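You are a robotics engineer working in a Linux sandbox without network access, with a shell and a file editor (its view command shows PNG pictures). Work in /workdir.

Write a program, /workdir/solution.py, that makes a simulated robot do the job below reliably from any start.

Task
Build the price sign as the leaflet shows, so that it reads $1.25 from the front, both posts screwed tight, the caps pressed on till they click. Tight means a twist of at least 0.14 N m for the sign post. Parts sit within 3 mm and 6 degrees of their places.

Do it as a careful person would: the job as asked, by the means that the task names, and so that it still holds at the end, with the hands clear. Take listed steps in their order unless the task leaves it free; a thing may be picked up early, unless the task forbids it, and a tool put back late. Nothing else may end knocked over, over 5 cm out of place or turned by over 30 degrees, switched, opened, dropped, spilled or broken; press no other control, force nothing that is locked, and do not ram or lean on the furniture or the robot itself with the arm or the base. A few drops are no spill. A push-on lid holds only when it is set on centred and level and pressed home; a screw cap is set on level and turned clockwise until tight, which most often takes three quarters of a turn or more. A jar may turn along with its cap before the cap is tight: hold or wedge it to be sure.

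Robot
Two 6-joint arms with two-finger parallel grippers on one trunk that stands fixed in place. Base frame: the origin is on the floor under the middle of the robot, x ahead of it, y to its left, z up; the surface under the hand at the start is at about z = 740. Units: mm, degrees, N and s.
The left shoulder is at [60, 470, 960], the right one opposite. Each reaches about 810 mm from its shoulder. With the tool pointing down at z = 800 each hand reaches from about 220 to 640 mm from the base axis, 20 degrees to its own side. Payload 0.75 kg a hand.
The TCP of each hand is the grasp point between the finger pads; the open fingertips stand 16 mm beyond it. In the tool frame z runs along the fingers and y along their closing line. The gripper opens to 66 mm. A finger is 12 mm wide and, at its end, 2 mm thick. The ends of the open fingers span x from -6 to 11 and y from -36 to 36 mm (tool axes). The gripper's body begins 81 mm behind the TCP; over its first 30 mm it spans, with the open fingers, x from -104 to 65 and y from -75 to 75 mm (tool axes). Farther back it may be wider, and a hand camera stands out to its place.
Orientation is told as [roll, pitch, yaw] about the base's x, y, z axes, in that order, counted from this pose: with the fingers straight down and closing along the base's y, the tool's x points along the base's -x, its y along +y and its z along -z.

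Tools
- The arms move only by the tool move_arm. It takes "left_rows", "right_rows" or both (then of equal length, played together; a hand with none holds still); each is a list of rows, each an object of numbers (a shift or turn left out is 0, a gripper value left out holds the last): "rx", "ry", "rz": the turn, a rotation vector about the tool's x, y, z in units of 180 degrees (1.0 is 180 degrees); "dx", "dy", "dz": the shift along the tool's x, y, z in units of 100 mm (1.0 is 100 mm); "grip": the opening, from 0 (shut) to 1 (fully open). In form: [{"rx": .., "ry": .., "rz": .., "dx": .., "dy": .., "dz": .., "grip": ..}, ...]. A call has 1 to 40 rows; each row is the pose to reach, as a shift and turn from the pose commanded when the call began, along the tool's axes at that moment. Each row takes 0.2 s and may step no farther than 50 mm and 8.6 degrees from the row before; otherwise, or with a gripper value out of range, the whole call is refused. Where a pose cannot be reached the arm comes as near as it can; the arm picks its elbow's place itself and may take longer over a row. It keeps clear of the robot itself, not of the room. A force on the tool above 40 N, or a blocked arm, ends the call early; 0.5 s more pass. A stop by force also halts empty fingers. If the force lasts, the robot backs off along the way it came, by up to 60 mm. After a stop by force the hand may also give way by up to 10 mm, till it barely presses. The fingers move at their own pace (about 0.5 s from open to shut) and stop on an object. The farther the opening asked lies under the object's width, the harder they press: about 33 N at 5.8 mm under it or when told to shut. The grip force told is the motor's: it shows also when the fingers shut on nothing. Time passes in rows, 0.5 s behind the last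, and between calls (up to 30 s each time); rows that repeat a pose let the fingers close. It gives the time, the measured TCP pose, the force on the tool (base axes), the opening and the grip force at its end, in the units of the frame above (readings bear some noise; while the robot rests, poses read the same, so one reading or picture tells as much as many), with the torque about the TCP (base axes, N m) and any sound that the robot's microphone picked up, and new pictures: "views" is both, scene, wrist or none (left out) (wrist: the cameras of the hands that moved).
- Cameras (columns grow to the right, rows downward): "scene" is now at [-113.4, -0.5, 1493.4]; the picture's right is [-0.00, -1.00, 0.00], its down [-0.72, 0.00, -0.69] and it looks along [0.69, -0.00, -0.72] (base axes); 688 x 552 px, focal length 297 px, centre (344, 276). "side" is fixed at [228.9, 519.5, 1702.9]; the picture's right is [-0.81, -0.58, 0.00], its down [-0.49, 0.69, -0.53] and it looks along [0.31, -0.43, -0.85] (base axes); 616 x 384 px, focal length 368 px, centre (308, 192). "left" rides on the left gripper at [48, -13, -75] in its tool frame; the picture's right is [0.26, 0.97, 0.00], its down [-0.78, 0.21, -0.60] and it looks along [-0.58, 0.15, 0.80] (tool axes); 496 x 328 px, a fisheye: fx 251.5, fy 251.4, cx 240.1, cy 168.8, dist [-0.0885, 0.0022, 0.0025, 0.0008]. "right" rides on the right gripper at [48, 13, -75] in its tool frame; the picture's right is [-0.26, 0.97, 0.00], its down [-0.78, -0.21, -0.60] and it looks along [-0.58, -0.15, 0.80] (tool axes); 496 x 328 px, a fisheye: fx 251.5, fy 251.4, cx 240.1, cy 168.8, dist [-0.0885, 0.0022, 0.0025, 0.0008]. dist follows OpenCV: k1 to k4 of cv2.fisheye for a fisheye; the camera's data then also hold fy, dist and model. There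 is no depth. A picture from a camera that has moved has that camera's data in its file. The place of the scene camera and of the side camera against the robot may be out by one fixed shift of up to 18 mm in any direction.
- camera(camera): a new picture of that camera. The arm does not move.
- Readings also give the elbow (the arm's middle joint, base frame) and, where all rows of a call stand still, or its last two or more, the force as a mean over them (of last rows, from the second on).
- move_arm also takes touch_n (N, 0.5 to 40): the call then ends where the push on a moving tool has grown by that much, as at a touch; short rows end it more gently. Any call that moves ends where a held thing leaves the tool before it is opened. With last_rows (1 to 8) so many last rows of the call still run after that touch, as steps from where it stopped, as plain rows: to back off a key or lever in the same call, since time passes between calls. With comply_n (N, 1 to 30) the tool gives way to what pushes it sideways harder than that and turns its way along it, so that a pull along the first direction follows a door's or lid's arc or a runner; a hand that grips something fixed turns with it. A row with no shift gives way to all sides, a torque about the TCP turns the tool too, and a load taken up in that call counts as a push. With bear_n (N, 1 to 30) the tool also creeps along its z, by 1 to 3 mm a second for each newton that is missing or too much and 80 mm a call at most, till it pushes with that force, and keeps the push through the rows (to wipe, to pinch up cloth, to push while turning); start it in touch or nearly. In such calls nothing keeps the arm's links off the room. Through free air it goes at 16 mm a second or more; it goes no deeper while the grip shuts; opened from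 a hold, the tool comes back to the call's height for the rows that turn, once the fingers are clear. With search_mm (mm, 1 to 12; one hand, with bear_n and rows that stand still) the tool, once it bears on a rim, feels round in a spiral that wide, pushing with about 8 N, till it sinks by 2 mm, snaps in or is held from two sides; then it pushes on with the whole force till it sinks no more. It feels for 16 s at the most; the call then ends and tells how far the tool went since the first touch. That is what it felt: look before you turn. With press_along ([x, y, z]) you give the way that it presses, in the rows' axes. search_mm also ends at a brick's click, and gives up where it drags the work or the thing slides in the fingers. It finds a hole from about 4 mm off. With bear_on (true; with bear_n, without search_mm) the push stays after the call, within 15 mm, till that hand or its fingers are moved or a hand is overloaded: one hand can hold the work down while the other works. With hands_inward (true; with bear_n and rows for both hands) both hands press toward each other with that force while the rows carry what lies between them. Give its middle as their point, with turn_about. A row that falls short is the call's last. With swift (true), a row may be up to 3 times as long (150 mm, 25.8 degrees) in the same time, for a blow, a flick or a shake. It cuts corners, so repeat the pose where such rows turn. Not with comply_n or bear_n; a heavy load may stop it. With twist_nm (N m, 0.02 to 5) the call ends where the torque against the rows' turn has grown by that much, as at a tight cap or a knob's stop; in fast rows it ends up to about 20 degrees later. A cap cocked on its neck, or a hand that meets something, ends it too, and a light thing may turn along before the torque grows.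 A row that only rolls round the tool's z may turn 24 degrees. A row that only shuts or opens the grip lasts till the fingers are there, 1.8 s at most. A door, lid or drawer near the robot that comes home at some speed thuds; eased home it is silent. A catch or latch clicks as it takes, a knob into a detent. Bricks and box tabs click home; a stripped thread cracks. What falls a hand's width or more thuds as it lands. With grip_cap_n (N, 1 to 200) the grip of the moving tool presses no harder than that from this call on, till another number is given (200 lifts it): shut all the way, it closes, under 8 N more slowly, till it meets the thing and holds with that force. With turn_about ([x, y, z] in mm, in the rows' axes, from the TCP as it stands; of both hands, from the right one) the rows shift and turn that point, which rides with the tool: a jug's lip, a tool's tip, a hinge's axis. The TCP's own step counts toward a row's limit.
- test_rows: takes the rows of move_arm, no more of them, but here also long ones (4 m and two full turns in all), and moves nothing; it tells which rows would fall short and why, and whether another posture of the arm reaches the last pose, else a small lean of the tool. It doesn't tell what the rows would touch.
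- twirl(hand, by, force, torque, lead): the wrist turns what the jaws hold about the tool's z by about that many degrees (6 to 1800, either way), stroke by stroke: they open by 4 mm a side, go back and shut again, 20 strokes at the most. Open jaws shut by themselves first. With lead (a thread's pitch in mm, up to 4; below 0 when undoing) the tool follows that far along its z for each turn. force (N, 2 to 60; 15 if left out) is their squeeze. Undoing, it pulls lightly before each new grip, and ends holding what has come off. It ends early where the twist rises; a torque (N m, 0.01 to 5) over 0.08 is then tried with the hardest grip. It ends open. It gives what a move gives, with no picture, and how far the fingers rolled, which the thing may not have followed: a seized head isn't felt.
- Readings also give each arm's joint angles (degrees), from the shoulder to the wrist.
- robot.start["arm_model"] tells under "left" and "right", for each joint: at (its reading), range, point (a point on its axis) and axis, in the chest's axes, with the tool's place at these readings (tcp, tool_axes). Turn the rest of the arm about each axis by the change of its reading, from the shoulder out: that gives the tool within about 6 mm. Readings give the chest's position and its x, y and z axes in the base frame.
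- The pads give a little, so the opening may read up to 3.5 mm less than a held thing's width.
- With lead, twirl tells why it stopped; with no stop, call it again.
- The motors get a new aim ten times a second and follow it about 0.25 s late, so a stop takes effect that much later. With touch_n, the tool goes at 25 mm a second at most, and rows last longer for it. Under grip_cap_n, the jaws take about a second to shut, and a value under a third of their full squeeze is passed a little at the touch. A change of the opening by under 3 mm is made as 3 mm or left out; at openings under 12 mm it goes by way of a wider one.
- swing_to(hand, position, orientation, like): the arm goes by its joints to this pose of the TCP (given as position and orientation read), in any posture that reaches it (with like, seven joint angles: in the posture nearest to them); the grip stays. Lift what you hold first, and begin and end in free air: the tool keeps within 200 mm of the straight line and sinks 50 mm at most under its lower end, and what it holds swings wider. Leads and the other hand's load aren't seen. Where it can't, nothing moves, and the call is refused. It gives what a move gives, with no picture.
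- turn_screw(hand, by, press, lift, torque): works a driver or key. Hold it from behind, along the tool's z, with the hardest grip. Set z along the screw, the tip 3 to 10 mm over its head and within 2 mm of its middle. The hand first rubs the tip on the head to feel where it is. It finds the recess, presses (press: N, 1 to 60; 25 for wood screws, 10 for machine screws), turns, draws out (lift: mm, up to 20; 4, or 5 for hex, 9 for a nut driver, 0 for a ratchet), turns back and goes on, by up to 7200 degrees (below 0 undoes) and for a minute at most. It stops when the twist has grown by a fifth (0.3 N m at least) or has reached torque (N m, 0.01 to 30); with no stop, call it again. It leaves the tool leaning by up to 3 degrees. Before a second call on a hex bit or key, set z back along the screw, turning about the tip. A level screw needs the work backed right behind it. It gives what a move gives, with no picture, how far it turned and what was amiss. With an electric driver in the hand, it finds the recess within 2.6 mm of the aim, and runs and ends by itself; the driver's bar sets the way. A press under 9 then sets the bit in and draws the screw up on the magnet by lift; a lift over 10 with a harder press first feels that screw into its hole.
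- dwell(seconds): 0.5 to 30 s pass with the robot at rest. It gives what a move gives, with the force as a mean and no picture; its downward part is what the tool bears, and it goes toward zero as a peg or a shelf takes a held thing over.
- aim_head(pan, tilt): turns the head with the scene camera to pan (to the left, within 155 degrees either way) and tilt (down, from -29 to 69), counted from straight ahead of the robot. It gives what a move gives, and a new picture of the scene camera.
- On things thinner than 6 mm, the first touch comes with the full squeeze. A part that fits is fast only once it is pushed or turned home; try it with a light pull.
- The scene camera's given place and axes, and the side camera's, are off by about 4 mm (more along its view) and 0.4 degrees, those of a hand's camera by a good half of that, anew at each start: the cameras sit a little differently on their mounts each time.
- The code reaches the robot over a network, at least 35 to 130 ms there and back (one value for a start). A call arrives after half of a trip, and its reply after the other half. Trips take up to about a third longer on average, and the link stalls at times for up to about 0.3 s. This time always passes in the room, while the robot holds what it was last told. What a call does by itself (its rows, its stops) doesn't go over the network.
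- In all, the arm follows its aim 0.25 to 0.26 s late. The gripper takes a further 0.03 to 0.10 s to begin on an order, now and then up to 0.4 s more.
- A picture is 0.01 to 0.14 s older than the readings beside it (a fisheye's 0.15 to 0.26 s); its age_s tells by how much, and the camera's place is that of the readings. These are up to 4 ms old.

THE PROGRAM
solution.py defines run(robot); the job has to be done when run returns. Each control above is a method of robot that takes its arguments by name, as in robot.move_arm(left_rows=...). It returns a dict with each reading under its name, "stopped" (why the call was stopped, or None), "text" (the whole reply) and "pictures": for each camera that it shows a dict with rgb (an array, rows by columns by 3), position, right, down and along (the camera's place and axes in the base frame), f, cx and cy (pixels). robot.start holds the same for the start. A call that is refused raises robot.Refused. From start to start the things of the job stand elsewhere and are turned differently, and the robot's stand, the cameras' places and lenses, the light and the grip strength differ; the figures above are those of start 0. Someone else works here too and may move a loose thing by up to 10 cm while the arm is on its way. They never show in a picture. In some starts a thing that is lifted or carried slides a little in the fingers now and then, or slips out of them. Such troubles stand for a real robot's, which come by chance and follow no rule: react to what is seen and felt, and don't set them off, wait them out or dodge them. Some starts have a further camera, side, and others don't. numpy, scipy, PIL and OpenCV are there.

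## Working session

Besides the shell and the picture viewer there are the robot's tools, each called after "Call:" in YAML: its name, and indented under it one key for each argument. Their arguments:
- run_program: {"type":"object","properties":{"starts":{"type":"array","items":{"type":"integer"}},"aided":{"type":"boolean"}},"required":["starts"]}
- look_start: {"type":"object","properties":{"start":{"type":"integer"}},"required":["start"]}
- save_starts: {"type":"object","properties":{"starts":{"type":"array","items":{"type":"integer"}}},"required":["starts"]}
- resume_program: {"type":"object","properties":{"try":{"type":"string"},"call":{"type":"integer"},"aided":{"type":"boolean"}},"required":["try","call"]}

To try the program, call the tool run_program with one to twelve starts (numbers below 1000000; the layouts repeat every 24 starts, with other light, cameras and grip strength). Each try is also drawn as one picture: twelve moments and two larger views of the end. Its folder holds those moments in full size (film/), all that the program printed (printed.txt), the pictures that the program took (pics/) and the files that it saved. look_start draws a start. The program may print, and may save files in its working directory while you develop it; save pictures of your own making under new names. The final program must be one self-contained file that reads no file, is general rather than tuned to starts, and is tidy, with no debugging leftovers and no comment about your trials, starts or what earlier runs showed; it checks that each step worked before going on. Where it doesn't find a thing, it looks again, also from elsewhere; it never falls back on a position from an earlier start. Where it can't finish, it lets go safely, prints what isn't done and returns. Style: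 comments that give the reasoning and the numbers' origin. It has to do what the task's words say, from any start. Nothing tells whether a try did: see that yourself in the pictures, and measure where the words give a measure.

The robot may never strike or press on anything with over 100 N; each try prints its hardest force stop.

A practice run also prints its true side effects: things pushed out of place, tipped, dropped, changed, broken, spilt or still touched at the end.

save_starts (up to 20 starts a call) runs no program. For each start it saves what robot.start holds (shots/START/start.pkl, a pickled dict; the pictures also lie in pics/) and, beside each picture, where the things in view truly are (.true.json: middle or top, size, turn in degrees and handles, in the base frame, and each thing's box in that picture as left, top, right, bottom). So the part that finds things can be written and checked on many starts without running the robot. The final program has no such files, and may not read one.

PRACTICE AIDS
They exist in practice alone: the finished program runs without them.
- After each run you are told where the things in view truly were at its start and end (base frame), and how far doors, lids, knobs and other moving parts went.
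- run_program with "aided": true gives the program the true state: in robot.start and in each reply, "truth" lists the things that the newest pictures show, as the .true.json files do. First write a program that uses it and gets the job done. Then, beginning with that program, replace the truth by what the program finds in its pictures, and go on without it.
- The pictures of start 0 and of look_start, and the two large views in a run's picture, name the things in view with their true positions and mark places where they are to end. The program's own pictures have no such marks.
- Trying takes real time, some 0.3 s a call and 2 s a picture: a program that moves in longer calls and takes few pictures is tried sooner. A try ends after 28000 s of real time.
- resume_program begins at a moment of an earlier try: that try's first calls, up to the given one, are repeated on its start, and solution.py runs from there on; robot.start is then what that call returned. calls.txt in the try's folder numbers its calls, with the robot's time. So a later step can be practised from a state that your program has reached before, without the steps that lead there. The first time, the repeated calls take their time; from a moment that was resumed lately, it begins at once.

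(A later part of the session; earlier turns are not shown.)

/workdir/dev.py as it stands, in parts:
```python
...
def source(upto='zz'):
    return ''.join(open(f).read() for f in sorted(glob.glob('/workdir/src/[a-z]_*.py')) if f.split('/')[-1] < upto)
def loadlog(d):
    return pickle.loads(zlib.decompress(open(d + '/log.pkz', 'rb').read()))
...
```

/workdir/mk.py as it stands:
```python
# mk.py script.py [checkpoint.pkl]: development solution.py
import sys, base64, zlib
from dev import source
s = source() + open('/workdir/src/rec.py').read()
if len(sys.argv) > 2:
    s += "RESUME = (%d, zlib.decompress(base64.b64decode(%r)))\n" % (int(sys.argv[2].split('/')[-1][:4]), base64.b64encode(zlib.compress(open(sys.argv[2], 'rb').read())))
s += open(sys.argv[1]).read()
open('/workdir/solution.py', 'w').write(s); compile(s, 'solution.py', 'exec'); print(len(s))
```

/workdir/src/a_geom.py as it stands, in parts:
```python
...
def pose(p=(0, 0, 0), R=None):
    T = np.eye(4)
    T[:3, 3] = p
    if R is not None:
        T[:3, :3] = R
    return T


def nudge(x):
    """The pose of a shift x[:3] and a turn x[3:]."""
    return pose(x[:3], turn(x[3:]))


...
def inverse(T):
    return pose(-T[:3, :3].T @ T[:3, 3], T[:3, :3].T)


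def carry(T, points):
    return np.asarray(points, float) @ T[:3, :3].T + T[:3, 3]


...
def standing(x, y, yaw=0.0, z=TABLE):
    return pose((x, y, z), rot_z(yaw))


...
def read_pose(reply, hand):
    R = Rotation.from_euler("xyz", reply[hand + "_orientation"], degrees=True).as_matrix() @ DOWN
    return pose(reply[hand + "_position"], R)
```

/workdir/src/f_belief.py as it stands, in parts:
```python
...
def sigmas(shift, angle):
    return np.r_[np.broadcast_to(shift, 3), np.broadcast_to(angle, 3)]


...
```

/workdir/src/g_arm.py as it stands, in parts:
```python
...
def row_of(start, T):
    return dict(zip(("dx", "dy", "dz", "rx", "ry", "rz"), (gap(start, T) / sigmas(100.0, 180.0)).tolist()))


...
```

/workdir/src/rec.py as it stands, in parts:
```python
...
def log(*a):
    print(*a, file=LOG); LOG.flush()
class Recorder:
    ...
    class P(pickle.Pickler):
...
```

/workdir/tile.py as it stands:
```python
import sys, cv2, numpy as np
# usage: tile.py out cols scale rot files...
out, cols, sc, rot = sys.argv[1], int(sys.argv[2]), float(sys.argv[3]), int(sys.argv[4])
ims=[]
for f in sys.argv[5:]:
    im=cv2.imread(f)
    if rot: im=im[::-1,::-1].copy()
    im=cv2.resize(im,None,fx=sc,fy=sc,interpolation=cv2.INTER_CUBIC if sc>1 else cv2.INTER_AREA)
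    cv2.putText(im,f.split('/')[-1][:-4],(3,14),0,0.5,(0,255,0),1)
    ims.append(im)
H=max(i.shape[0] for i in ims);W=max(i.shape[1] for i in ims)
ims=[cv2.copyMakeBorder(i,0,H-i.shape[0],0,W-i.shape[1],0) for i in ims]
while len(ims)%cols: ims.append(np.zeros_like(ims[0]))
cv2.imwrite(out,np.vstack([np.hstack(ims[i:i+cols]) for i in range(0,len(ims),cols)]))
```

Call:
run_program:
  starts: [0,2,11,18]
  aided: true

```text
start 0: the program ran to its end; ended at 63 s after 50 calls; force stops 0; side effects: none; picture: runs/010_start0/film.png
truly, at the start (base frame, mm): sign base middle [586.0, 107.0, 755.0], turned -66.0 degrees; tile rail middle [343.0, 66.0, 750.0], turned 88.0 degrees; five tile middle [588.0, -112.0, 780.0], turned -90.0 degrees; dollar tile middle [588.0, -216.0, 780.0], turned -90.0 degrees; point tile middle [588.0, -268.0, 780.0], turned -90.0 degrees; two tile middle [653.0, -138.0, 812.0], turned -90.0 degrees; one tile middle [653.0, -242.0, 812.0], turned -90.0 degrees; grooved rail middle [499.0, -236.0, 751.0], turned -95.0 degrees; red header card middle [660.0, 370.0, 786.0], turned -90.0 degrees; white foot card middle [616.0, 370.0, 767.0], turned -90.0 degrees; sign post middle [408.0, 303.0, 813.0], turned 87.0 degrees; sign post middle [424.0, 236.0, 813.0], turned 82.0 degrees; post cap middle [432.0, 460.0, 751.0], turned 56.0 degrees; post cap middle [532.0, 443.0, 751.0], turned -45.0 degrees; divider middle [513.0, -585.0, 773.0], turned 0.0 degrees; divider middle [513.0, -545.0, 773.0], turned 0.0 degrees
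truly, at the end (base frame, mm): sign base middle [471.0, 94.0, 755.0], turned -31.0 degrees; tile rail middle [300.0, -20.0, 750.0], turned 120.0 degrees; five tile middle [588.0, -112.0, 780.0], turned -90.0 degrees; dollar tile middle [588.0, -216.0, 780.0], turned -90.0 degrees; point tile middle [588.0, -268.0, 780.0], turned -90.0 degrees; two tile middle [653.0, -138.0, 812.0], turned -90.0 degrees; one tile middle [653.0, -242.0, 812.0], turned -90.0 degrees; grooved rail middle [499.0, -236.0, 751.0], turned -95.0 degrees; red header card middle [660.0, 370.0, 786.0], turned -90.0 degrees; white foot card middle [616.0, 370.0, 767.0], turned -90.0 degrees; sign post middle [408.0, 303.0, 813.0], turned 87.0 degrees; sign post middle [424.0, 236.0, 813.0], turned 82.0 degrees; post cap middle [432.0, 460.0, 751.0], turned 56.0 degrees; post cap middle [532.0, 443.0, 751.0], turned -45.0 degrees; three tile middle [588.0, -164.0, 780.0], turned -90.0 degrees; seven tile middle [653.0, -190.0, 812.0], turned -90.0 degrees

start 2: the program ran to its end; ended at 13 s after 12 calls; force stops 0; side effects: none; picture: runs/010_start2/film.png
truly, at the start (base frame, mm): sign base middle [494.0, 33.0, 755.0], turned 108.0 degrees; tile rail middle [512.0, -294.0, 750.0], turned 79.0 degrees; five tile middle [588.0, -162.0, 780.0], turned -90.0 degrees; dollar tile middle [588.0, -266.0, 780.0], turned -90.0 degrees; point tile middle [588.0, -318.0, 780.0], turned -90.0 degrees; two tile middle [653.0, -188.0, 812.0], turned -90.0 degrees; one tile middle [653.0, -292.0, 812.0], turned -90.0 degrees; grooved rail middle [320.0, -207.0, 751.0], turned -64.0 degrees; red header card middle [660.0, 320.0, 786.0], turned -90.0 degrees; white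 foot card middle [616.0, 320.0, 767.0], turned -90.0 degrees; sign post middle [379.0, 220.0, 813.0], turned 115.0 degrees; sign post middle [520.0, 215.0, 813.0], turned 78.0 degrees; post cap middle [509.0, 312.0, 751.0], turned -102.0 degrees; post cap middle [499.0, 412.0, 751.0], turned 70.0 degrees; divider middle [513.0, -635.0, 773.0], turned 0.0 degrees; divider middle [513.0, -595.0, 773.0], turned 0.0 degrees
truly, at the end (base frame, mm): sign base middle [494.0, 33.0, 755.0], turned 108.0 degrees; tile rail middle [512.0, -294.0, 750.0], turned 79.0 degrees; five tile middle [588.0, -162.0, 780.0], turned -90.0 degrees; dollar tile middle [588.0, -266.0, 780.0], turned -90.0 degrees; point tile middle [588.0, -318.0, 780.0], turned -90.0 degrees; two tile middle [653.0, -188.0, 812.0], turned -90.0 degrees; one tile middle [653.0, -292.0, 812.0], turned -90.0 degrees; grooved rail middle [320.0, -207.0, 751.0], turned -64.0 degrees; red header card middle [660.0, 320.0, 786.0], turned -90.0 degrees; white foot card middle [616.0, 320.0, 767.0], turned -90.0 degrees; sign post middle [379.0, 220.0, 813.0], turned 115.0 degrees; sign post middle [520.0, 215.0, 813.0], turned 78.0 degrees; post cap middle [509.0, 312.0, 751.0], turned -102.0 degrees; post cap middle [499.0, 412.0, 751.0], turned 70.0 degrees; three tile middle [588.0, -214.0, 780.0], turned -90.0 degrees; seven tile middle [653.0, -240.0, 812.0], turned -90.0 degrees

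start 11: the program ran to its end; ended at 13 s after 12 calls; force stops 0; side effects: none; picture: runs/010_start11/film.png
truly, at the start (base frame, mm): sign base middle [467.0, 108.0, 755.0], turned 177.0 degrees; tile rail middle [603.0, -18.0, 750.0], turned 11.0 degrees; five tile middle [588.0, -112.0, 780.0], turned -90.0 degrees; dollar tile middle [588.0, -216.0, 780.0], turned -90.0 degrees; point tile middle [588.0, -268.0, 780.0], turned -90.0 degrees; two tile middle [653.0, -138.0, 812.0], turned -90.0 degrees; one tile middle [653.0, -242.0, 812.0], turned -90.0 degrees; grooved rail middle [410.0, -189.0, 751.0], turned 91.0 degrees; red header card middle [660.0, 370.0, 786.0], turned -90.0 degrees; white foot card middle [616.0, 370.0, 767.0], turned -90.0 degrees; sign post middle [545.0, 226.0, 813.0], turned 118.0 degrees; sign post middle [413.0, 275.0, 813.0], turned 104.0 degrees; post cap middle [462.0, 454.0, 751.0], turned 118.0 degrees; post cap middle [496.0, 535.0, 751.0], turned -140.0 degrees; three tile middle [588.0, -164.0, 780.0], turned -90.0 degrees
truly, at the end (base frame, mm): sign base middle [467.0, 108.0, 755.0], turned 177.0 degrees; tile rail middle [603.0, -18.0, 750.0], turned 11.0 degrees; five tile middle [588.0, -112.0, 780.0], turned -90.0 degrees; dollar tile middle [588.0, -216.0, 780.0], turned -90.0 degrees; point tile middle [588.0, -268.0, 780.0], turned -90.0 degrees; two tile middle [653.0, -138.0, 812.0], turned -90.0 degrees; one tile middle [653.0, -242.0, 812.0], turned -90.0 degrees; grooved rail middle [410.0, -189.0, 751.0], turned 91.0 degrees; red header card middle [660.0, 370.0, 786.0], turned -90.0 degrees; white foot card middle [616.0, 370.0, 767.0], turned -90.0 degrees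; sign post middle [545.0, 226.0, 813.0], turned 118.0 degrees; sign post middle [413.0, 275.0, 813.0], turned 104.0 degrees; post cap middle [462.0, 454.0, 751.0], turned 118.0 degrees; post cap middle [496.0, 535.0, 751.0], turned -140.0 degrees; three tile middle [588.0, -164.0, 780.0], turned -90.0 degrees; seven tile middle [653.0, -190.0, 812.0], turned -90.0 degrees

start 18: the program ran to its end; ended at 12 s after 12 calls; force stops 0; side effects: none; picture: runs/010_start18/film.png
truly, at the start (base frame, mm): sign base middle [592.0, 65.0, 755.0], turned 113.0 degrees; tile rail middle [485.0, -279.0, 750.0], turned -76.0 degrees; five tile middle [588.0, -162.0, 780.0], turned -90.0 degrees; dollar tile middle [588.0, -266.0, 780.0], turned -90.0 degrees; point tile middle [588.0, -318.0, 780.0], turned -90.0 degrees; two tile middle [653.0, -188.0, 812.0], turned -90.0 degrees; one tile middle [653.0, -292.0, 812.0], turned -90.0 degrees; grooved rail middle [346.0, -134.0, 751.0], turned -106.0 degrees; red header card middle [660.0, 320.0, 786.0], turned -90.0 degrees; white foot card middle [616.0, 320.0, 767.0], turned -90.0 degrees; sign post middle [404.0, 183.0, 813.0], turned 123.0 degrees; sign post middle [417.0, 272.0, 813.0], turned 119.0 degrees; post cap middle [451.0, 353.0, 751.0], turned 106.0 degrees; post cap middle [394.0, 483.0, 751.0], turned -130.0 degrees; divider middle [513.0, -635.0, 773.0], turned 0.0 degrees; slotted shelf base middle [565.0, -810.0, 748.0], turned -90.0 degrees
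truly, at the end (base frame, mm): sign base middle [592.0, 65.0, 755.0], turned 113.0 degrees; tile rail middle [485.0, -279.0, 750.0], turned -76.0 degrees; five tile middle [588.0, -162.0, 780.0], turned -90.0 degrees; dollar tile middle [588.0, -266.0, 780.0], turned -90.0 degrees; point tile middle [588.0, -318.0, 780.0], turned -90.0 degrees; two tile middle [653.0, -188.0, 812.0], turned -90.0 degrees; one tile middle [653.0, -292.0, 812.0], turned -90.0 degrees; grooved rail middle [346.0, -134.0, 751.0], turned -106.0 degrees; red header card middle [660.0, 320.0, 786.0], turned -90.0 degrees; white foot card middle [616.0, 320.0, 767.0], turned -90.0 degrees; sign post middle [404.0, 183.0, 813.0], turned 123.0 degrees; sign post middle [417.0, 272.0, 813.0], turned 119.0 degrees; post cap middle [451.0, 353.0, 751.0], turned 106.0 degrees; post cap middle [394.0, 483.0, 751.0], turned -130.0 degrees; three tile middle [588.0, -214.0, 780.0], turned -90.0 degrees; seven tile middle [653.0, -240.0, 812.0], turned -90.0 degrees
```

```bash
cd /workdir && for d in runs/010_*; do echo == $d; grep -v 'look #' $d/log.txt | cut -c1-230 | tail -32; done
```

```text
== runs/010_start0
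 base [588.  106.7 740. ] -66.2; tile rail [343.9  65.2 740. ] 88.6; grooved rail [ 501.7 -234.7  740. ] -95.0; post [408.3 302.5 740. ] 87.0; post [424.  235.4 740. ] 82.0; cap [431.2 461.7 740. ] 56.0; cap [532.4 445.3 740. ] -4
 base [587.9 106.5 740. ] -66.1; tile rail [343.7  64.7 740. ] 88.7; grooved rail [ 501.4 -237.7  740. ] -94.5; post [407.9 302.  740. ] 87.0; post [423.7 234.9 740. ] 82.0; cap [430.6 461.3 740. ] 56.0; cap [531.9 445.  740. ] -4
  #31 t=35.5 move_arm {'touch_n': 15} -> p[293.2, -1.5, 761.5] o[-0.9, 0.7, -61.1] F[-3.1, 6.6, 7.8] T[0.47, 0.15, -0.03] w21.3 | left joints allow a turn about the tool's z of: [170.0, -170.0]
  lay tile rail [300.6  -20.8  741.04] 119.81220702759163
PULL 0 [587.09 105.73 -66.15] [369.15 131.62 -17.82] 15
  #46 t=59.0 move_arm {} -> p[322.4, 160.9, 771.9] o[0.1, 1.9, -51.3] F[0.1, 0.5, -0.4] T[0.14, 0.02, -0.04] w0.0 | left joints allow a turn about the tool's z of: [170.0, -170.0] / stopped in row 22 (left hand): the held thing le
  lay base [423.43 114.33 735.76] -19.740828092055576
Traceback (most recent call last):
  File "solution.py", line 1701, in run
    body(R, r)
    ~~~~^^^^^^
  File "solution.py", line 1723, in body
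    R.place_base(base); show(R); dev_dump(R, 'sited')
    ~~~~~~~~~~~~^^^^^^
  File "solution.py", line 1530, in place_base
    elif self.pull(base, states[:1 + np.argmax(np.r_[studs[1:], -1] != studs[1])], studs[1]):
         ~~~~~~~~~^^^^^^^^^^^^^^^^^^^^^^^^^^^^^^^^^^^^^^^^^^^^^^^^^^^^^^^^^^^^^^^^^^^^^^^^^^
  File "solution.py", line 1718, in pull
    log('PULL', stud, states[0], states[-1], len(states)); ok = pull0(self, base, states, stud); log('  ->', ok, state_of(base), 't', r.clock); return ok
                                                                ~~~~~^^^^^^^^^^^^^^^^^^^^^^^^^^
  File "solution.py", line 1575, in pull
    self.confirm(base, arm)
    ~~~~~~~~~~~~^^^^^^^^^^^
  File "solution.py", line 1324, in confirm
    raise Stuck("the %s is not where it was" % part.kind)
<run_path>.Stuck: the base is not where it was

== runs/010_start11
 base [467.5 106.7 740. ] 177.1; tile rail [604.  -21.9 740. ] 11.0; grooved rail [ 412.7 -187.7  740. ] 91.0; post [544.7 225.7 740. ] 118.0; post [411.5 275.  740. ] 104.0; cap [460.1 456.1 740. ] 118.0; cap [494.4 538.7 740. ] 
 base [467.5 106.7 740. ] 177.1; tile rail [604.  -21.9 740. ] 11.0; grooved rail [ 410.5 -189.6  740. ] 90.7; post [544.7 225.7 740. ] 118.0; post [411.5 275.  740. ] 104.0; cap [460.1 456.1 740. ] 118.0; cap [494.4 538.7 740. ] 
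PULL 1 [467.46 106.71 177.12] [452.77  40.12 208.31] 7
Traceback (most recent call last):
  File "solution.py", line 1701, in run
    body(R, r)
    ~~~~^^^^^^
  File "solution.py", line 1723, in body
    R.place_base(base); show(R); dev_dump(R, 'sited')
    ~~~~~~~~~~~~^^^^^^
  File "solution.py", line 1530, in place_base
    elif self.pull(base, states[:1 + np.argmax(np.r_[studs[1:], -1] != studs[1])], studs[1]):
         ~~~~~~~~~^^^^^^^^^^^^^^^^^^^^^^^^^^^^^^^^^^^^^^^^^^^^^^^^^^^^^^^^^^^^^^^^^^^^^^^^^^
  File "solution.py", line 1718, in pull
    log('PULL', stud, states[0], states[-1], len(states)); ok = pull0(self, base, states, stud); log('  ->', ok, state_of(base), 't', r.clock); return ok
                                                                ~~~~~^^^^^^^^^^^^^^^^^^^^^^^^^^
  File "solution.py", line 1550, in pull
    count = np.argmax([reserve(q) < 4 or np.abs(q - path[max(i - 1, 0)]).max() > 45
                                                ~~^~~~~~~~~~~~~~~~~~~~~
TypeError: unsupported operand type(s) for -: 'float' and 'NoneType'

== runs/010_start18
 base [593.   67.5 740. ] 113.0; tile rail [ 486.  -282.9  740. ] -76.0; grooved rail [ 348.7 -132.7  740. ] -106.0; post [403.1 181.8 740. ] 123.0; post [415.2 272.6 740. ] 119.0; cap [450.  354.6 740. ] 106.0; cap [392.5 486.4 7
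 base [593.   67.5 740. ] 113.0; tile rail [ 485.2 -281.1  740. ] -77.3; grooved rail [ 349.1 -133.2  740. ] -106.5; post [403.1 181.8 740. ] 123.0; post [415.2 272.6 740. ] 119.0; cap [450.  354.6 740. ] 106.0; cap [392.5 486.4 7
PULL 0 [593.04  67.46 113.  ] [432.69 105.13  19.24] 22
Traceback (most recent call last):
  File "solution.py", line 1701, in run
    body(R, r)
    ~~~~^^^^^^
  File "solution.py", line 1723, in body
    R.place_base(base); show(R); dev_dump(R, 'sited')
    ~~~~~~~~~~~~^^^^^^
  File "solution.py", line 1530, in place_base
    elif self.pull(base, states[:1 + np.argmax(np.r_[studs[1:], -1] != studs[1])], studs[1]):
         ~~~~~~~~~^^^^^^^^^^^^^^^^^^^^^^^^^^^^^^^^^^^^^^^^^^^^^^^^^^^^^^^^^^^^^^^^^^^^^^^^^^
  File "solution.py", line 1718, in pull
    log('PULL', stud, states[0], states[-1], len(states)); ok = pull0(self, base, states, stud); log('  ->', ok, state_of(base), 't', r.clock); return ok
                                                                ~~~~~^^^^^^^^^^^^^^^^^^^^^^^^^^
  File "solution.py", line 1550, in pull
    count = np.argmax([reserve(q) < 4 or np.abs(q - path[max(i - 1, 0)]).max() > 45
                                                ~~^~~~~~~~~~~~~~~~~~~~~
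TypeError: unsupported operand type(s) for -: 'float' and 'NoneType'

== runs/010_start2
 base [492.5  32.7 740. ] 108.0; tile rail [ 513.  -297.9  740. ] 79.0; grooved rail [ 322.7 -205.7  740. ] -64.0; post [377.3 220.7 740. ] 115.0; post [520.4 215.8 740. ] 78.0; cap [509.7 313.7 740. ] -102.0; cap [499.7 415.  740
 base [493.   32.4 740. ] 108.3; tile rail [ 511.5 -295.8  740. ] 79.3; grooved rail [ 322.7 -205.7  740. ] -64.0; post [377.1 220.  740. ] 115.0; post [520.4 215.5 740. ] 78.0; cap [509.3 313.4 740. ] -102.0; cap [499.1 414.7 740
PULL 0 [493.03  32.36 108.29] [364.15 131.87 -15.33] 24
Traceback (most recent call last):
  File "solution.py", line 1701, in run
    body(R, r)
    ~~~~^^^^^^
  File "solution.py", line 1723, in body
    R.place_base(base); show(R); dev_dump(R, 'sited')
    ~~~~~~~~~~~~^^^^^^
  File "solution.py", line 1530, in place_base
    elif self.pull(base, states[:1 + np.argmax(np.r_[studs[1:], -1] != studs[1])], studs[1]):
         ~~~~~~~~~^^^^^^^^^^^^^^^^^^^^^^^^^^^^^^^^^^^^^^^^^^^^^^^^^^^^^^^^^^^^^^^^^^^^^^^^^^
  File "solution.py", line 1718, in pull
    log('PULL', stud, states[0], states[-1], len(states)); ok = pull0(self, base, states, stud); log('  ->', ok, state_of(base), 't', r.clock); return ok
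                                                                ~~~~~^^^^^^^^^^^^^^^^^^^^^^^^^^
  File "solution.py", line 1550, in pull
    count = np.argmax([reserve(q) < 4 or np.abs(q - path[max(i - 1, 0)]).max() > 45
                                                ~~^~~~~~~~~~~~~~~~~~~~~
TypeError: unsupported operand type(s) for -: 'float' and 'NoneType'
```

```bash
cd /workdir && d=runs/010_start0; grep -n 'look #' $d/log.txt | cut -c1-260; tail -8 $d/calls.txt | cut -c1-200; python - <<'E'
from dev import *; exec(source())
L=loadlog('runs/010_start0'); n=0
for c,kw,r in L:
    if c in('note','start'): continue
    n+=1
    if 42<=n<=48 and c!='camera': print(n,c,len(kw.get('left_rows',[])),r['clock'],r['left_position'],r['left_orientation'],r['left_grip_width'],r['left_grasp_force'],r['left_contact_force'],[ (t['centre'],t['yaw']) for t in r.get('truth',[]) if t['name']=='sign base'])
E
ls $d/dbg; python tile.py v/a.png 2 0.7 0 $(ls $d/dbg/*.jpg | tail -4)
```

```text
1:  look #9 left 0.4s: base 0.97/210 s1.1 d10.5, tile rail 0.93/208 s1.8 d6.4, cap 1.00/15 s0.4 d2.1, cap 0.94/16 s0.6 d3.5, post 0.77/68 s0.8 d3.9, post 0.84/71 s1.0 d2.2
3:  look #12 right 0.4s: rack 0.77/155 s1.3 d21.5, tile rail 0.98/193 s2.2 d11.5, grooved rail 0.98/224 s1.3 d3.3, tile 0.88/36 s0.3 d0.2, tile 0.84/35 s0.3 d0.1, tile 0.91/37 s0.5 d0.2, tile 0.96/34 s0.3 d0.1, tile 0.93/34 s0.5 d0.1, tile 0.96/21 s0.5 d0.3
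5:  look #15 left 0.2s: base 0.99/146 s1.7 d2.5, rack 1.00/26 s0.8 d1.3, tile rail 0.70/320 s5.4 d4.6, grooved rail 0.94/112 s1.4 d0.5
6:  look #18 left 0.1s: base 1.00/118 s0.6 d0.2, tile rail 0.82/324 s3.8 d0.9
7:  look #26 left 0.2s: base 0.96/143 s1.2 d0.8, tile rail 0.88/284 s2.5 d0.1
8:  look #29 left 0.2s: base 0.95/88 s0.8 d0.6, tile rail 0.89/284 s1.5 d0.2, grooved rail 0.95/87 s0.9 d1.0
11:  look #35 left 0.3s: base 0.98/59 s0.5 d0.5, rack 1.00/38 s1.5 d1.3, tile rail 0.88/318 s3.5 d3.0, grooved rail 0.94/148 s3.4 d1.4
13:  look #38 left 0.2s: base 0.88/316 s3.8 d4.3, stand 0.96/41 s0.2 d0.7, header card 0.96/39 s0.4 d0.5, tile 0.57/30 s1.0 d0.4, post 0.91/95 s1.2 d0.5
14:  look #41 left 0.6s: base 0.84/247 s1.1 d0.5, rack 0.99/66 s1.2 d0.7, stand 1.00/42 s0.5 d0.1, header card 0.95/25 s0.3 d0.1, tile rail 0.58/15 s0.7 d0.5, post 0.92/77 s1.2 d0.3
17:  look #50 left 0.3s: base 0.30/268 s3.0 d0.0, stand 1.00/43 s0.3 d0.7, tile rail 0.92/103 s1.8 d2.0, foot card 0.84/35 s1.7 d2.9, tile 0.76/21 s1.2 d1.5, post 0.94/88 s1.8 d0.9, post 0.94/117 s3.2 d1.0
43 50.8 s move_arm
44 52.4 s move_arm
45 53.6 s move_arm
46 59.0 s move_arm
47 60.2 s move_arm
48 62.0 s move_arm
49 63.1 s dwell
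50 63.1 s camera
42 move_arm 1 50.0 [547.6, 208.6, 798.8] [-0.7, 1.7, -97.7] 31.9 0.1 [3.1, -2.2, 2.3] [([586.0, 107.0, 755.0], -66.0)]
43 move_arm 1 50.8 [548.7, 210.6, 798.1] [-0.8, 1.7, -97.0] 31.9 0.1 [-5.5, 3.9, 2.7] [([586.0, 107.0, 755.0], -66.0)]
44 move_arm 5 52.4 [549.2, 210.5, 774.0] [-0.9, 1.6, -97.2] 31.9 0.0 [1.1, -0.8, 3.4] [([586.0, 107.0, 755.0], -66.0)]
45 move_arm 2 53.6 [548.7, 210.6, 773.7] [-1.0, 1.6, -97.3] 7.2 32.9 [-0.1, -0.6, 4.9] [([586.0, 107.0, 755.0], -66.0)]
46 move_arm 27 59.0 [322.4, 160.9, 771.9] [0.1, 1.9, -51.3] 0.0 25.7 [0.1, 0.5, -0.4] [([471.0, 94.0, 755.0], -31.0)]
47 move_arm 2 60.2 [322.7, 161.2, 771.9] [0.2, 1.9, -51.3] 31.9 0.0 [0.1, -0.4, 0.6] [([471.0, 94.0, 755.0], -31.0)]
48 move_arm 6 62.0 [324.8, 161.8, 835.4] [0.4, 1.1, -51.0] 31.9 0.1 [-0.1, -0.7, -6.1] [([471.0, 94.0, 755.0], -31.0)]
0009_left.jpg
0012_right.jpg
0015_left.jpg
0018_left.jpg
0026_left.jpg
0029_left.jpg
0035_left.jpg
0038_left.jpg
0041_left.jpg
0050_left.jpg
```

View /workdir/v/a.png

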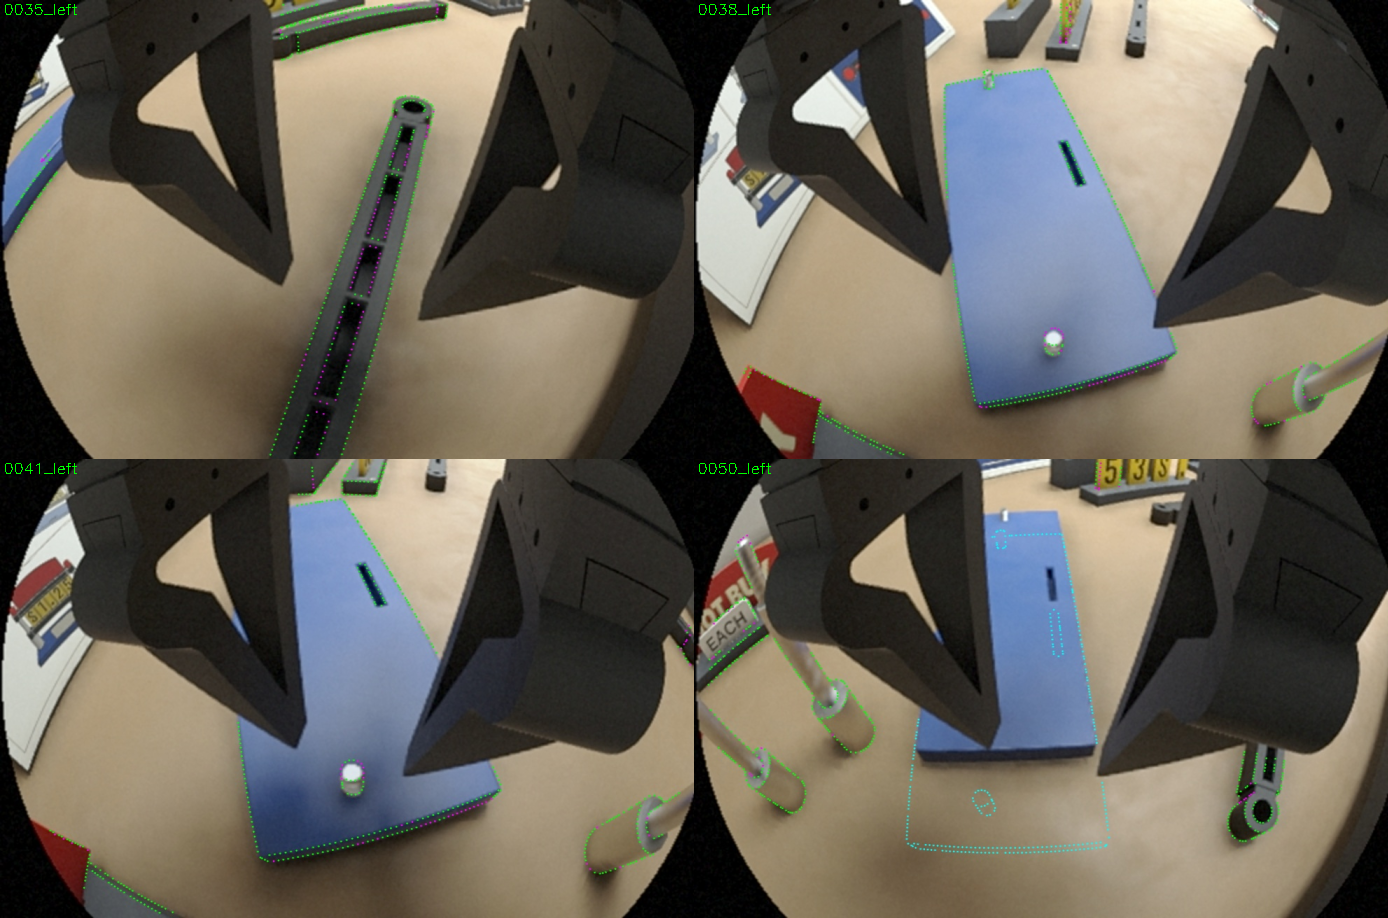

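```bash
cd /workdir && python - <<'E' > /tmp/rows.txt
from dev import *
L=loadlog('runs/010_start0'); n=0
for c,kw,r in L:
    if c in('note','start'): continue
    n+=1
    if n==46: print('ROWS =',[{k:round(v,5) for k,v in r.items()} for r in kw['left_rows']])
E
cat /tmp/rows.txt - > /tmp/ex.py <<'E'
def run(robot):
    r = Recorder(robot, 45); P = [pose()] + [nudge(np.array([w[k] for k in ("dx", "dy", "dz", "rx", "ry", "rz")]) * sigmas(100., 180.)) for w in ROWS]
    for i in range(0, 26, 2):
        a = r.move_arm(left_rows=[row_of(P[i], P[i + k]) for k in (1, 2)]); t = [t for t in a['truth'] if t['name'] == 'sign base'][0]
        T = read_pose(a, 'left'); s = carry(standing(*t['centre'][:2], t['yaw']), (-112, 7.5, 25))
        log(i, a['clock'], T[:3, 3], a['left_orientation'], t['centre'], t['yaw'], t['tilt'], carry(inverse(T), s), a['left_grip_width'], a['left_contact_force'], a['left_torque'])
        if i % 4 == 0 or a['stopped']: r.camera(camera='left')
        if a['stopped']: break
E
python mk.py /tmp/ex.py
```

```text
85540
```

Call:
resume_program:
  try: "010_start0"
  call: 45
  aided: true

```text
start 0: the program ran to its end; ended at 65 s after 16 calls; force stops 0; side effects: none; picture: runs/011_start0/film.png
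truly, at the start (base frame, mm): sign base middle [586.0, 107.0, 755.0], turned -66.0 degrees; tile rail middle [343.0, 66.0, 750.0], turned 88.0 degrees; five tile middle [588.0, -112.0, 780.0], turned -90.0 degrees; dollar tile middle [588.0, -216.0, 780.0], turned -90.0 degrees; point tile middle [588.0, -268.0, 780.0], turned -90.0 degrees; two tile middle [653.0, -138.0, 812.0], turned -90.0 degrees; one tile middle [653.0, -242.0, 812.0], turned -90.0 degrees; grooved rail middle [499.0, -236.0, 751.0], turned -95.0 degrees; red header card middle [660.0, 370.0, 786.0], turned -90.0 degrees; white foot card middle [616.0, 370.0, 767.0], turned -90.0 degrees; sign post middle [408.0, 303.0, 813.0], turned 87.0 degrees; sign post middle [424.0, 236.0, 813.0], turned 82.0 degrees; post cap middle [432.0, 460.0, 751.0], turned 56.0 degrees; post cap middle [532.0, 443.0, 751.0], turned -45.0 degrees; divider middle [513.0, -585.0, 773.0], turned 0.0 degrees; divider middle [513.0, -545.0, 773.0], turned 0.0 degrees
truly, at the end (base frame, mm): sign base middle [465.0, 97.0, 755.0], turned -30.0 degrees; tile rail middle [300.0, -20.0, 750.0], turned 120.0 degrees; five tile middle [588.0, -112.0, 780.0], turned -90.0 degrees; dollar tile middle [588.0, -216.0, 780.0], turned -90.0 degrees; point tile middle [588.0, -268.0, 780.0], turned -90.0 degrees; two tile middle [653.0, -138.0, 812.0], turned -90.0 degrees; one tile middle [653.0, -242.0, 812.0], turned -90.0 degrees; grooved rail middle [499.0, -236.0, 751.0], turned -95.0 degrees; red header card middle [660.0, 370.0, 786.0], turned -90.0 degrees; white foot card middle [616.0, 370.0, 767.0], turned -90.0 degrees; sign post middle [408.0, 303.0, 813.0], turned 87.0 degrees; sign post middle [424.0,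 236.0, 813.0], turned 82.0 degrees; post cap middle [432.0, 460.0, 751.0], turned 56.0 degrees; post cap middle [532.0, 443.0, 751.0], turned -45.0 degrees; three tile middle [588.0, -164.0, 780.0], turned -90.0 degrees; seven tile middle [653.0, -190.0, 812.0], turned -90.0 degrees
```

```bash
cd /workdir && d=$(ls -d runs/* | tail -1); cut -c1-230 $d/log.txt; ls $d/pics | grep left.png | tail -8
```

```text
0 54.6 [547.  210.3 773.6] [0.0, 1.2, -94.4] [586.0, 107.0, 755.0] -66.0 0 [1.9  0.14 8.64] 7.2 [22.8, -9.9, -5.6] [0.1, 0.36, -0.04]
2 55.6 [532.3 209.8 772.9] [0.1, 1.4, -87.9] [576.0, 108.0, 755.0] -63.0 0 [ 1.22 -0.43  7.93] 7.2 [20.2, -7.3, -6.1] [0.1, 0.16, 0.0]
4 56.6 [517.8 207.1 772.6] [0.5, 1.7, -81.5] [567.0, 108.0, 755.0] -60.0 0 [ 1.45 -0.13  7.65] 7.2 [19.2, -5.2, -5.6] [0.04, 0.09, 0.02]
6 57.6 [507.6 204.1 772.2] [0.7, 1.8, -75.3] [560.0, 107.0, 755.0] -57.0 0 [ 1.25 -2.09  7.22] 7.2 [18.7, -2.4, -3.5] [-0.01, 0.08, 0.07]
8 58.6 [497.5 199.1 772.1] [0.8, 2.2, -69.1] [554.0, 105.0, 755.0] -55.0 0 [ 2.11 -0.9   7.17] 7.2 [15.7, 2.6, -5.1] [0.05, 0.15, -0.09]
10 59.8 [475.8 187.3 772. ] [0.9, 2.0, -64.2] [540.0, 99.0, 755.0] -50.0 0 [ 2.73 -0.95  7.09] 7.2 [14.8, 1.8, -9.6] [-0.16, -0.11, -0.03]
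12 60.7 [444.1 172.3 771.8] [0.8, 1.1, -60.8] [520.0, 92.0, 755.0] -42.0 0 [ 1.19 -2.01  6.8 ] 7.2 [19.9, -7.4, -2.1] [0.13, -0.06, -0.02]
14 61.8 [413.3 167.8 772.5] [0.9, 1.1, -57.6] [498.0, 93.0, 755.0] -37.0 0 [-1.21 -1.07  7.46] 7.2 [17.8, -8.1, -2.5] [0.11, -0.06, 0.09]
16 62.7 [389.  167.6 773.5] [1.0, 0.7, -53.3] [480.0, 96.0, 755.0] -33.0 0 [-4.25 -1.8   8.42] 7.2 [18.9, -8.1, -2.8] [0.05, -0.08, 0.03]
  #60 t=64.6 move_arm {} -> p[341.8, 151.5, 773.0] o[0.2, 1.4, -52.1] F[-0.3, 0.4, 0.6] T[0.02, -0.05, -0.02] w0.0 | left joints allow a turn about the tool's z of: [170.0, -170.0] / stopped in row 2 (left hand): the held thing le
18 64.6 [341.8 151.5 773. ] [0.2, 1.4, -52.1] [465.0, 97.0, 755.0] -30.0 0 [-12.28  28.52   7.8 ] 0.0 [-0.3, 0.4, 0.6] [0.02, -0.05, -0.02]
056_left.png
060_left.png
063_left.png
067_left.png
070_left.png
072_left.png
```

```bash
cd /workdir && cat > /tmp/ex.py <<'E'
def run(robot):
    r = Recorder(robot, 45)
    def mv(tag, x=0, y=0, z=0, n=5, **k):
        a = r.move_arm(left_rows=[dict(dx=x / 100 * (i + 1) / n, dy=y / 100 * (i + 1) / n, dz=z / 100 * (i + 1) / n, **k) for i in range(n)]); t = [t for t in a['truth'] if t['name'] == 'sign base'][0]
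        log(tag, (x, y, z), a['left_position'], t['centre'], t['yaw'], t['tilt'], t['foot_top_z'], a['left_grip_width'], a['left_contact_force'], a['left_torque'])
    for tag in ('held', 'free'):
        for z in (-8, -8, -8, 8, 8, 8): mv(tag, z=z)
        for y in (20, 20, -20, -20): mv(tag, y=y)
        for x in (20, 20, -20, -20): mv(tag, x=x)
        mv(tag, grip=0.6); mv(tag, z=-30)
E
python mk.py /tmp/ex.py
```

```text
82889
```

Call:
resume_program:
  try: "010_start0"
  call: 45
  aided: true

```text
start 0: the program ran to its end; ended at 105 s after 32 calls; force stops 0; side effects: none; picture: runs/012_start0/film.png
truly, at the start (base frame, mm): sign base middle [586.0, 107.0, 755.0], turned -66.0 degrees; tile rail middle [343.0, 66.0, 750.0], turned 88.0 degrees; five tile middle [588.0, -112.0, 780.0], turned -90.0 degrees; dollar tile middle [588.0, -216.0, 780.0], turned -90.0 degrees; point tile middle [588.0, -268.0, 780.0], turned -90.0 degrees; two tile middle [653.0, -138.0, 812.0], turned -90.0 degrees; one tile middle [653.0, -242.0, 812.0], turned -90.0 degrees; grooved rail middle [499.0, -236.0, 751.0], turned -95.0 degrees; red header card middle [660.0, 370.0, 786.0], turned -90.0 degrees; white foot card middle [616.0, 370.0, 767.0], turned -90.0 degrees; sign post middle [408.0, 303.0, 813.0], turned 87.0 degrees; sign post middle [424.0, 236.0, 813.0], turned 82.0 degrees; post cap middle [432.0, 460.0, 751.0], turned 56.0 degrees; post cap middle [532.0, 443.0, 751.0], turned -45.0 degrees; divider middle [513.0, -585.0, 773.0], turned 0.0 degrees; divider middle [513.0, -545.0, 773.0], turned 0.0 degrees
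truly, at the end (base frame, mm): sign base middle [585.0, 114.0, 755.0], turned -64.0 degrees; tile rail middle [300.0, -20.0, 750.0], turned 120.0 degrees; five tile middle [588.0, -112.0, 780.0], turned -90.0 degrees; dollar tile middle [588.0, -216.0, 780.0], turned -90.0 degrees; point tile middle [588.0, -268.0, 780.0], turned -90.0 degrees; two tile middle [653.0, -138.0, 812.0], turned -90.0 degrees; one tile middle [653.0, -242.0, 812.0], turned -90.0 degrees; grooved rail middle [499.0, -236.0, 751.0], turned -95.0 degrees; red header card middle [660.0, 370.0, 786.0], turned -90.0 degrees; white foot card middle [616.0, 370.0, 767.0], turned -90.0 degrees; sign post middle [408.0, 303.0, 813.0], turned 87.0 degrees; sign post middle [424.0, 236.0, 813.0], turned 82.0 degrees; post cap middle [432.0, 460.0, 751.0], turned 56.0 degrees; post cap middle [532.0, 443.0, 751.0], turned -45.0 degrees; three tile middle [588.0, -164.0, 780.0], turned -90.0 degrees; price sign leaflet middle [847.0, 46.0, 873.0], turned -92.0 degrees
```

```bash
cd /workdir && d=$(ls -d runs/* | tail -1); cut -c1-200 $d/log.txt
```

```text
held (0, 0, -8) [548.6, 210.5, 773.5] [586.0, 107.0, 755.0] -66.0 0 [740.0, 770.0] 7.2 [18.4, -10.7, -1.3] [0.2, 0.16, -0.02]
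held (0, 0, -8) [545.0, 209.9, 773.8] [584.0, 107.0, 755.0] -66.0 0 [740.0, 770.0] 7.2 [8.4, -5.9, -9.3] [-0.19, -0.5, -0.05]
held (0, 0, -8) [540.8, 209.2, 774.3] [582.0, 107.0, 755.0] -65.0 0 [740.0, 770.0] 7.2 [6.6, -5.4, -10.4] [-0.14, -0.63, -0.05]
held (0, 0, 8) [540.5, 209.1, 774.3] [582.0, 107.0, 755.0] -64.0 0 [740.0, 770.0] 7.2 [7.1, -6.2, -6.3] [0.05, -0.04, -0.02]
held (0, 0, 8) [540.7, 209.0, 774.2] [582.0, 107.0, 755.0] -64.0 0 [740.0, 770.0] 7.2 [-3.6, 1.5, 2.4] [0.09, 0.03, -0.01]
held (0, 0, 8) [540.9, 209.0, 774.0] [582.0, 107.0, 755.0] -64.0 0 [740.0, 770.0] 7.2 [-7.0, 2.0, 12.1] [0.16, 0.09, 0.03]
held (0, 20, 0) [555.8, 205.7, 771.9] [592.0, 103.0, 755.0] -67.0 0 [740.0, 770.0] 7.6 [-26.8, 12.1, 11.0] [0.04, -0.07, 0.07]
held (0, 20, 0) [577.3, 202.6, 772.1] [607.0, 97.0, 755.0] -70.0 0 [740.0, 770.0] 7.6 [-26.3, 11.5, 10.3] [0.05, -0.01, 0.07]
held (0, -20, 0) [573.7, 203.7, 772.1] [605.0, 98.0, 755.0] -70.0 0 [740.0, 770.0] 7.2 [25.2, -14.7, -0.1] [0.08, 0.41, -0.02]
held (0, -20, 0) [556.3, 208.7, 772.1] [595.0, 105.0, 755.0] -66.0 0 [740.0, 770.0] 7.2 [24.1, -12.1, -0.2] [0.05, 0.35, 0.02]
held (20, 0, 0) [548.5, 211.0, 772.1] [590.0, 108.0, 755.0] -65.0 0 [740.0, 770.0] 7.2 [21.8, -16.0, 0.1] [0.14, 0.43, -0.04]
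held (20, 0, 0) [542.4, 215.9, 772.2] [586.0, 113.0, 755.0] -64.0 0 [740.0, 770.0] 7.2 [20.3, -19.2, -0.1] [0.13, 0.36, -0.06]
held (-20, 0, 0) [542.4, 216.5, 772.1] [585.0, 114.0, 755.0] -64.0 0 [740.0, 770.0] 7.2 [-13.2, 2.6, 1.3] [-0.31, -0.27, -0.06]
held (-20, 0, 0) [543.0, 216.1, 771.9] [585.0, 114.0, 755.0] -64.0 0 [740.0, 770.0] 7.2 [-24.1, 12.5, 11.3] [-0.23, -0.36, -0.03]
held (0, 0, 0) [542.2, 216.4, 773.1] [585.0, 114.0, 755.0] -64.0 0 [740.0, 770.0] 39.1 [-10.0, 5.1, 1.2] [-0.14, -0.14, -0.01]
held (0, 0, -30) [542.2, 216.2, 782.4] [585.0, 114.0, 755.0] -64.0 0 [740.0, 770.0] 39.1 [2.7, -1.4, -4.9] [-0.17, -0.18, 0.0]
free (0, 0, -8) [542.7, 215.8, 790.2] [585.0, 114.0, 755.0] -64.0 0 [740.0, 770.0] 39.1 [1.9, -0.7, -6.2] [-0.18, -0.21, 0.02]
free (0, 0, -8) [543.1, 214.8, 798.6] [585.0, 114.0, 755.0] -64.0 0 [740.0, 770.0] 39.1 [1.0, -0.6, -4.8] [-0.15, -0.2, 0.02]
free (0, 0, -8) [544.5, 214.2, 808.2] [585.0, 114.0, 755.0] -64.0 0 [740.0, 770.0] 39.1 [8.6, -4.3, -5.3] [-0.11, -0.11, 0.01]
free (0, 0, 8) [546.6, 212.8, 808.4] [585.0, 114.0, 755.0] -64.0 0 [740.0, 770.0] 39.1 [9.9, -5.3, -2.1] [0.06, 0.26, -0.02]
free (0, 0, 8) [547.2, 212.4, 805.6] [585.0, 114.0, 755.0] -64.0 0 [740.0, 770.0] 39.1 [7.2, -4.6, 0.6] [0.09, 0.24, 0.03]
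free (0, 0, 8) [548.9, 211.3, 804.7] [585.0, 114.0, 755.0] -64.0 0 [740.0, 770.0] 39.1 [-0.1, 0.7, 3.6] [0.06, 0.27, -0.01]
free (0, 20, 0) [566.2, 207.6, 800.2] [585.0, 114.0, 755.0] -64.0 0 [740.0, 770.0] 39.1 [-15.3, 7.1, 1.3] [-0.16, -0.22, 0.04]
free (0, 20, 0) [585.6, 204.8, 799.1] [585.0, 114.0, 755.0] -64.0 0 [740.0, 770.0] 39.1 [-17.3, 8.9, 0.1] [-0.13, -0.2, -0.02]
free (0, -20, 0) [565.1, 213.9, 785.3] [585.0, 114.0, 755.0] -64.0 0 [740.0, 770.0] 39.1 [19.2, -9.9, -3.4] [0.14, 0.14, -0.04]
free (0, -20, 0) [545.7, 215.6, 785.9] [585.0, 114.0, 755.0] -64.0 0 [740.0, 770.0] 39.1 [15.7, -8.8, -4.9] [0.19, 0.21, 0.0]
free (20, 0, 0) [547.2, 232.4, 787.3] [585.0, 114.0, 755.0] -64.0 0 [740.0, 770.0] 39.1 [15.6, -9.1, -4.1] [0.18, 0.21, -0.01]
free (20, 0, 0) [549.6, 251.8, 788.1] [585.0, 114.0, 755.0] -64.0 0 [740.0, 770.0] 39.1 [14.8, -6.9, -4.4] [0.14, 0.22, -0.01]
free (-20, 0, 0) [548.5, 233.8, 796.1] [585.0, 114.0, 755.0] -64.0 0 [740.0, 770.0] 39.1 [-8.0, 4.7, -0.6] [-0.07, -0.26, -0.06]
free (-20, 0, 0) [547.4, 214.1, 800.9] [585.0, 114.0, 755.0] -64.0 0 [740.0, 770.0] 39.1 [-10.6, 5.6, 1.0] [-0.05, -0.23, -0.07]
free (0, 0, 0) [547.5, 213.9, 800.9] [585.0, 114.0, 755.0] -64.0 0 [740.0, 770.0] 39.1 [-10.2, 5.4, 0.5] [-0.02, -0.18, -0.02]
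free (0, 0, -30) [544.3, 215.5, 812.1] [585.0, 114.0, 755.0] -64.0 0 [740.0, 770.0] 39.1 [0.9, -0.6, -5.9] [-0.09, -0.28, -0.05]
```

```bash
cd /workdir && grep -E 'TRUTH|rolled|post on' runs/008_start5/log.txt | cut -c1-220 | tail -22; echo; grep -E 'TRUTH|rolled' runs/009_start5/log.txt | cut -c1-220 | tail -22
```

```text
   TRUTH [('sign base', [355.0, 120.0, 755.0], 75.0, 0), ('sign post', [376.0, 230.0, 834.0], 93.0, 0)]
   rolled -52.518272666279564 -164.63796904870492 [371.6  232.13 853.35] False
   TRUTH [('sign base', [355.0, 120.0, 755.0], 76.0, 0), ('sign post', [375.0, 231.0, 834.0], -19.0, 0)]
   rolled -164.6660289897244 164.62000444724563 [368.77 235.59 852.96] False
   rolled 164.7848058761902 -164.39796124822183 [366.11 234.85 852.1 ] False
   TRUTH [('sign base', [353.0, 122.0, 755.0], 76.0, 0), ('sign post', [373.0, 232.0, 833.0], 20.0, 0)]
   rolled -165.32430525993206 164.98195462025208 [367.98 235.94 853.03] False
   rolled 165.2494549745815 -164.60113810508025 [367.54 234.47 852.08] False
   TRUTH [('sign base', [353.0, 122.0, 755.0], 76.0, 0), ('sign post', [372.0, 233.0, 832.0], 52.0, 0)]
   rolled -164.8177460879291 164.70838558644692 [367.83 235.79 852.79] False
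   rolled 165.0623770019455 -164.89391440533618 [367.63 234.38 852.28] False
   TRUTH [('sign base', [353.0, 122.0, 755.0], 76.0, 0), ('sign post', [372.0, 233.0, 831.0], 83.0, 0)]
   rolled -165.11054939075575 164.51582690924207 [369.32 235.42 853.54] False
   rolled 164.90409093497286 -164.25331061727593 [368.31 234.26 852.72] False
   TRUTH [('sign base', [353.0, 122.0, 755.0], 77.0, 0), ('sign post', [372.0, 233.0, 829.0], 114.0, 0)]
   rolled -164.1905678429271 163.3290811516936 [368.49 235.86 853.64] False
   rolled 163.85342422488566 40.04023846308537 [368.2  237.13 853.88] True
   TRUTH [('sign base', [359.0, 123.0, 755.0], 74.0, 0), ('sign post', [382.0, 232.0, 829.0], 102.0, 0)]

   rolled -165.6 160.0 [375.47 233.41 852.15] lag -0.35 T [-0.11, -0.18, -0.01] w 23.7 False
   rolled 160.1 148.4 [372.02 234.13 850.31] lag 0.53 T [0.19, 0.19, 0.09] w 11.8 False
   rolled 148.4 136.5 [372.1  234.42 850.2 ] lag 0.54 T [0.28, 0.14, 0.02] w 11.8 False
   TRUTH [('sign base', [354.0, 121.0, 755.0], 76.0, 0), ('sign post', [374.0, 231.0, 829.0], 102.0, 0)]
   rolled 136.5 124.8 [372.24 234.68 850.2 ] lag 0.84 T [0.16, 0.06, 0.09] w 11.8 False
   rolled 124.8 113.3 [372.62 235.39 849.91] lag 1.44 T [-0.25, -0.3, 0.24] w 11.8 False
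   TRUTH [('sign base', [354.0, 121.0, 755.0], 76.0, 0), ('sign post', [374.0, 231.0, 829.0], 93.0, 0)]
   rolled 113.3 100.9 [373.26 236.27 850.12] lag 1.35 T [0.05, -0.15, 0.15] w 11.8 False
   rolled 100.9 88.9 [374.54 237.1  850.19] lag 1.05 T [0.16, 0.15, 0.07] w 11.8 False
   TRUTH [('sign base', [354.0, 121.0, 755.0], 76.0, 0), ('sign post', [374.0, 231.0, 829.0], 88.0, 0)]
   rolled 88.9 77.5 [374.76 236.59 850.01] lag 1.85 T [0.18, 0.07, 0.17] w 11.8 False
   rolled 77.5 65.4 [374.86 236.11 850.1 ] lag 1.65 T [-0.2, -0.27, 0.11] w 11.8 False
   TRUTH [('sign base', [354.0, 121.0, 755.0], 76.0, 0), ('sign post', [374.0, 231.0, 829.0], 88.0, 0)]
   rolled 65.4 53.2 [373.93 235.21 850.09] lag 1.25 T [-0.23, -0.22, 0.12] w 11.8 False
   rolled 53.2 41.7 [374.   235.11 849.98] lag 1.75 T [0.0, -0.05, 0.18] w 11.8 False
   TRUTH [('sign base', [354.0, 121.0, 755.0], 76.0, 0), ('sign post', [374.0, 231.0, 829.0], 88.0, 0)]
   rolled 41.7 28.8 [373.75 235.02 849.97] lag 0.74 T [-0.22, -0.22, 0.13] w 11.8 False
   rolled 28.8 17.2 [373.98 234.91 849.89] lag 1.43 T [0.01, -0.12, 0.12] w 11.8 False
   TRUTH [('sign base', [354.0, 121.0, 755.0], 76.0, 0), ('sign post', [374.0, 231.0, 829.0], 88.0, 0)]
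   rolled 17.2 5.5 [374.12 234.81 849.86] lag 1.33 T [-0.02, 0.1, 0.24] w 11.8 False
   rolled 5.5 -7.0 [374.24 234.72 849.77] lag 1.03 T [0.04, -0.09, 0.01] w 11.8 False
   TRUTH [('sign base', [354.0, 121.0, 755.0], 76.0, 0), ('sign post', [374.0, 231.0, 829.0], 88.0, 0)]
```

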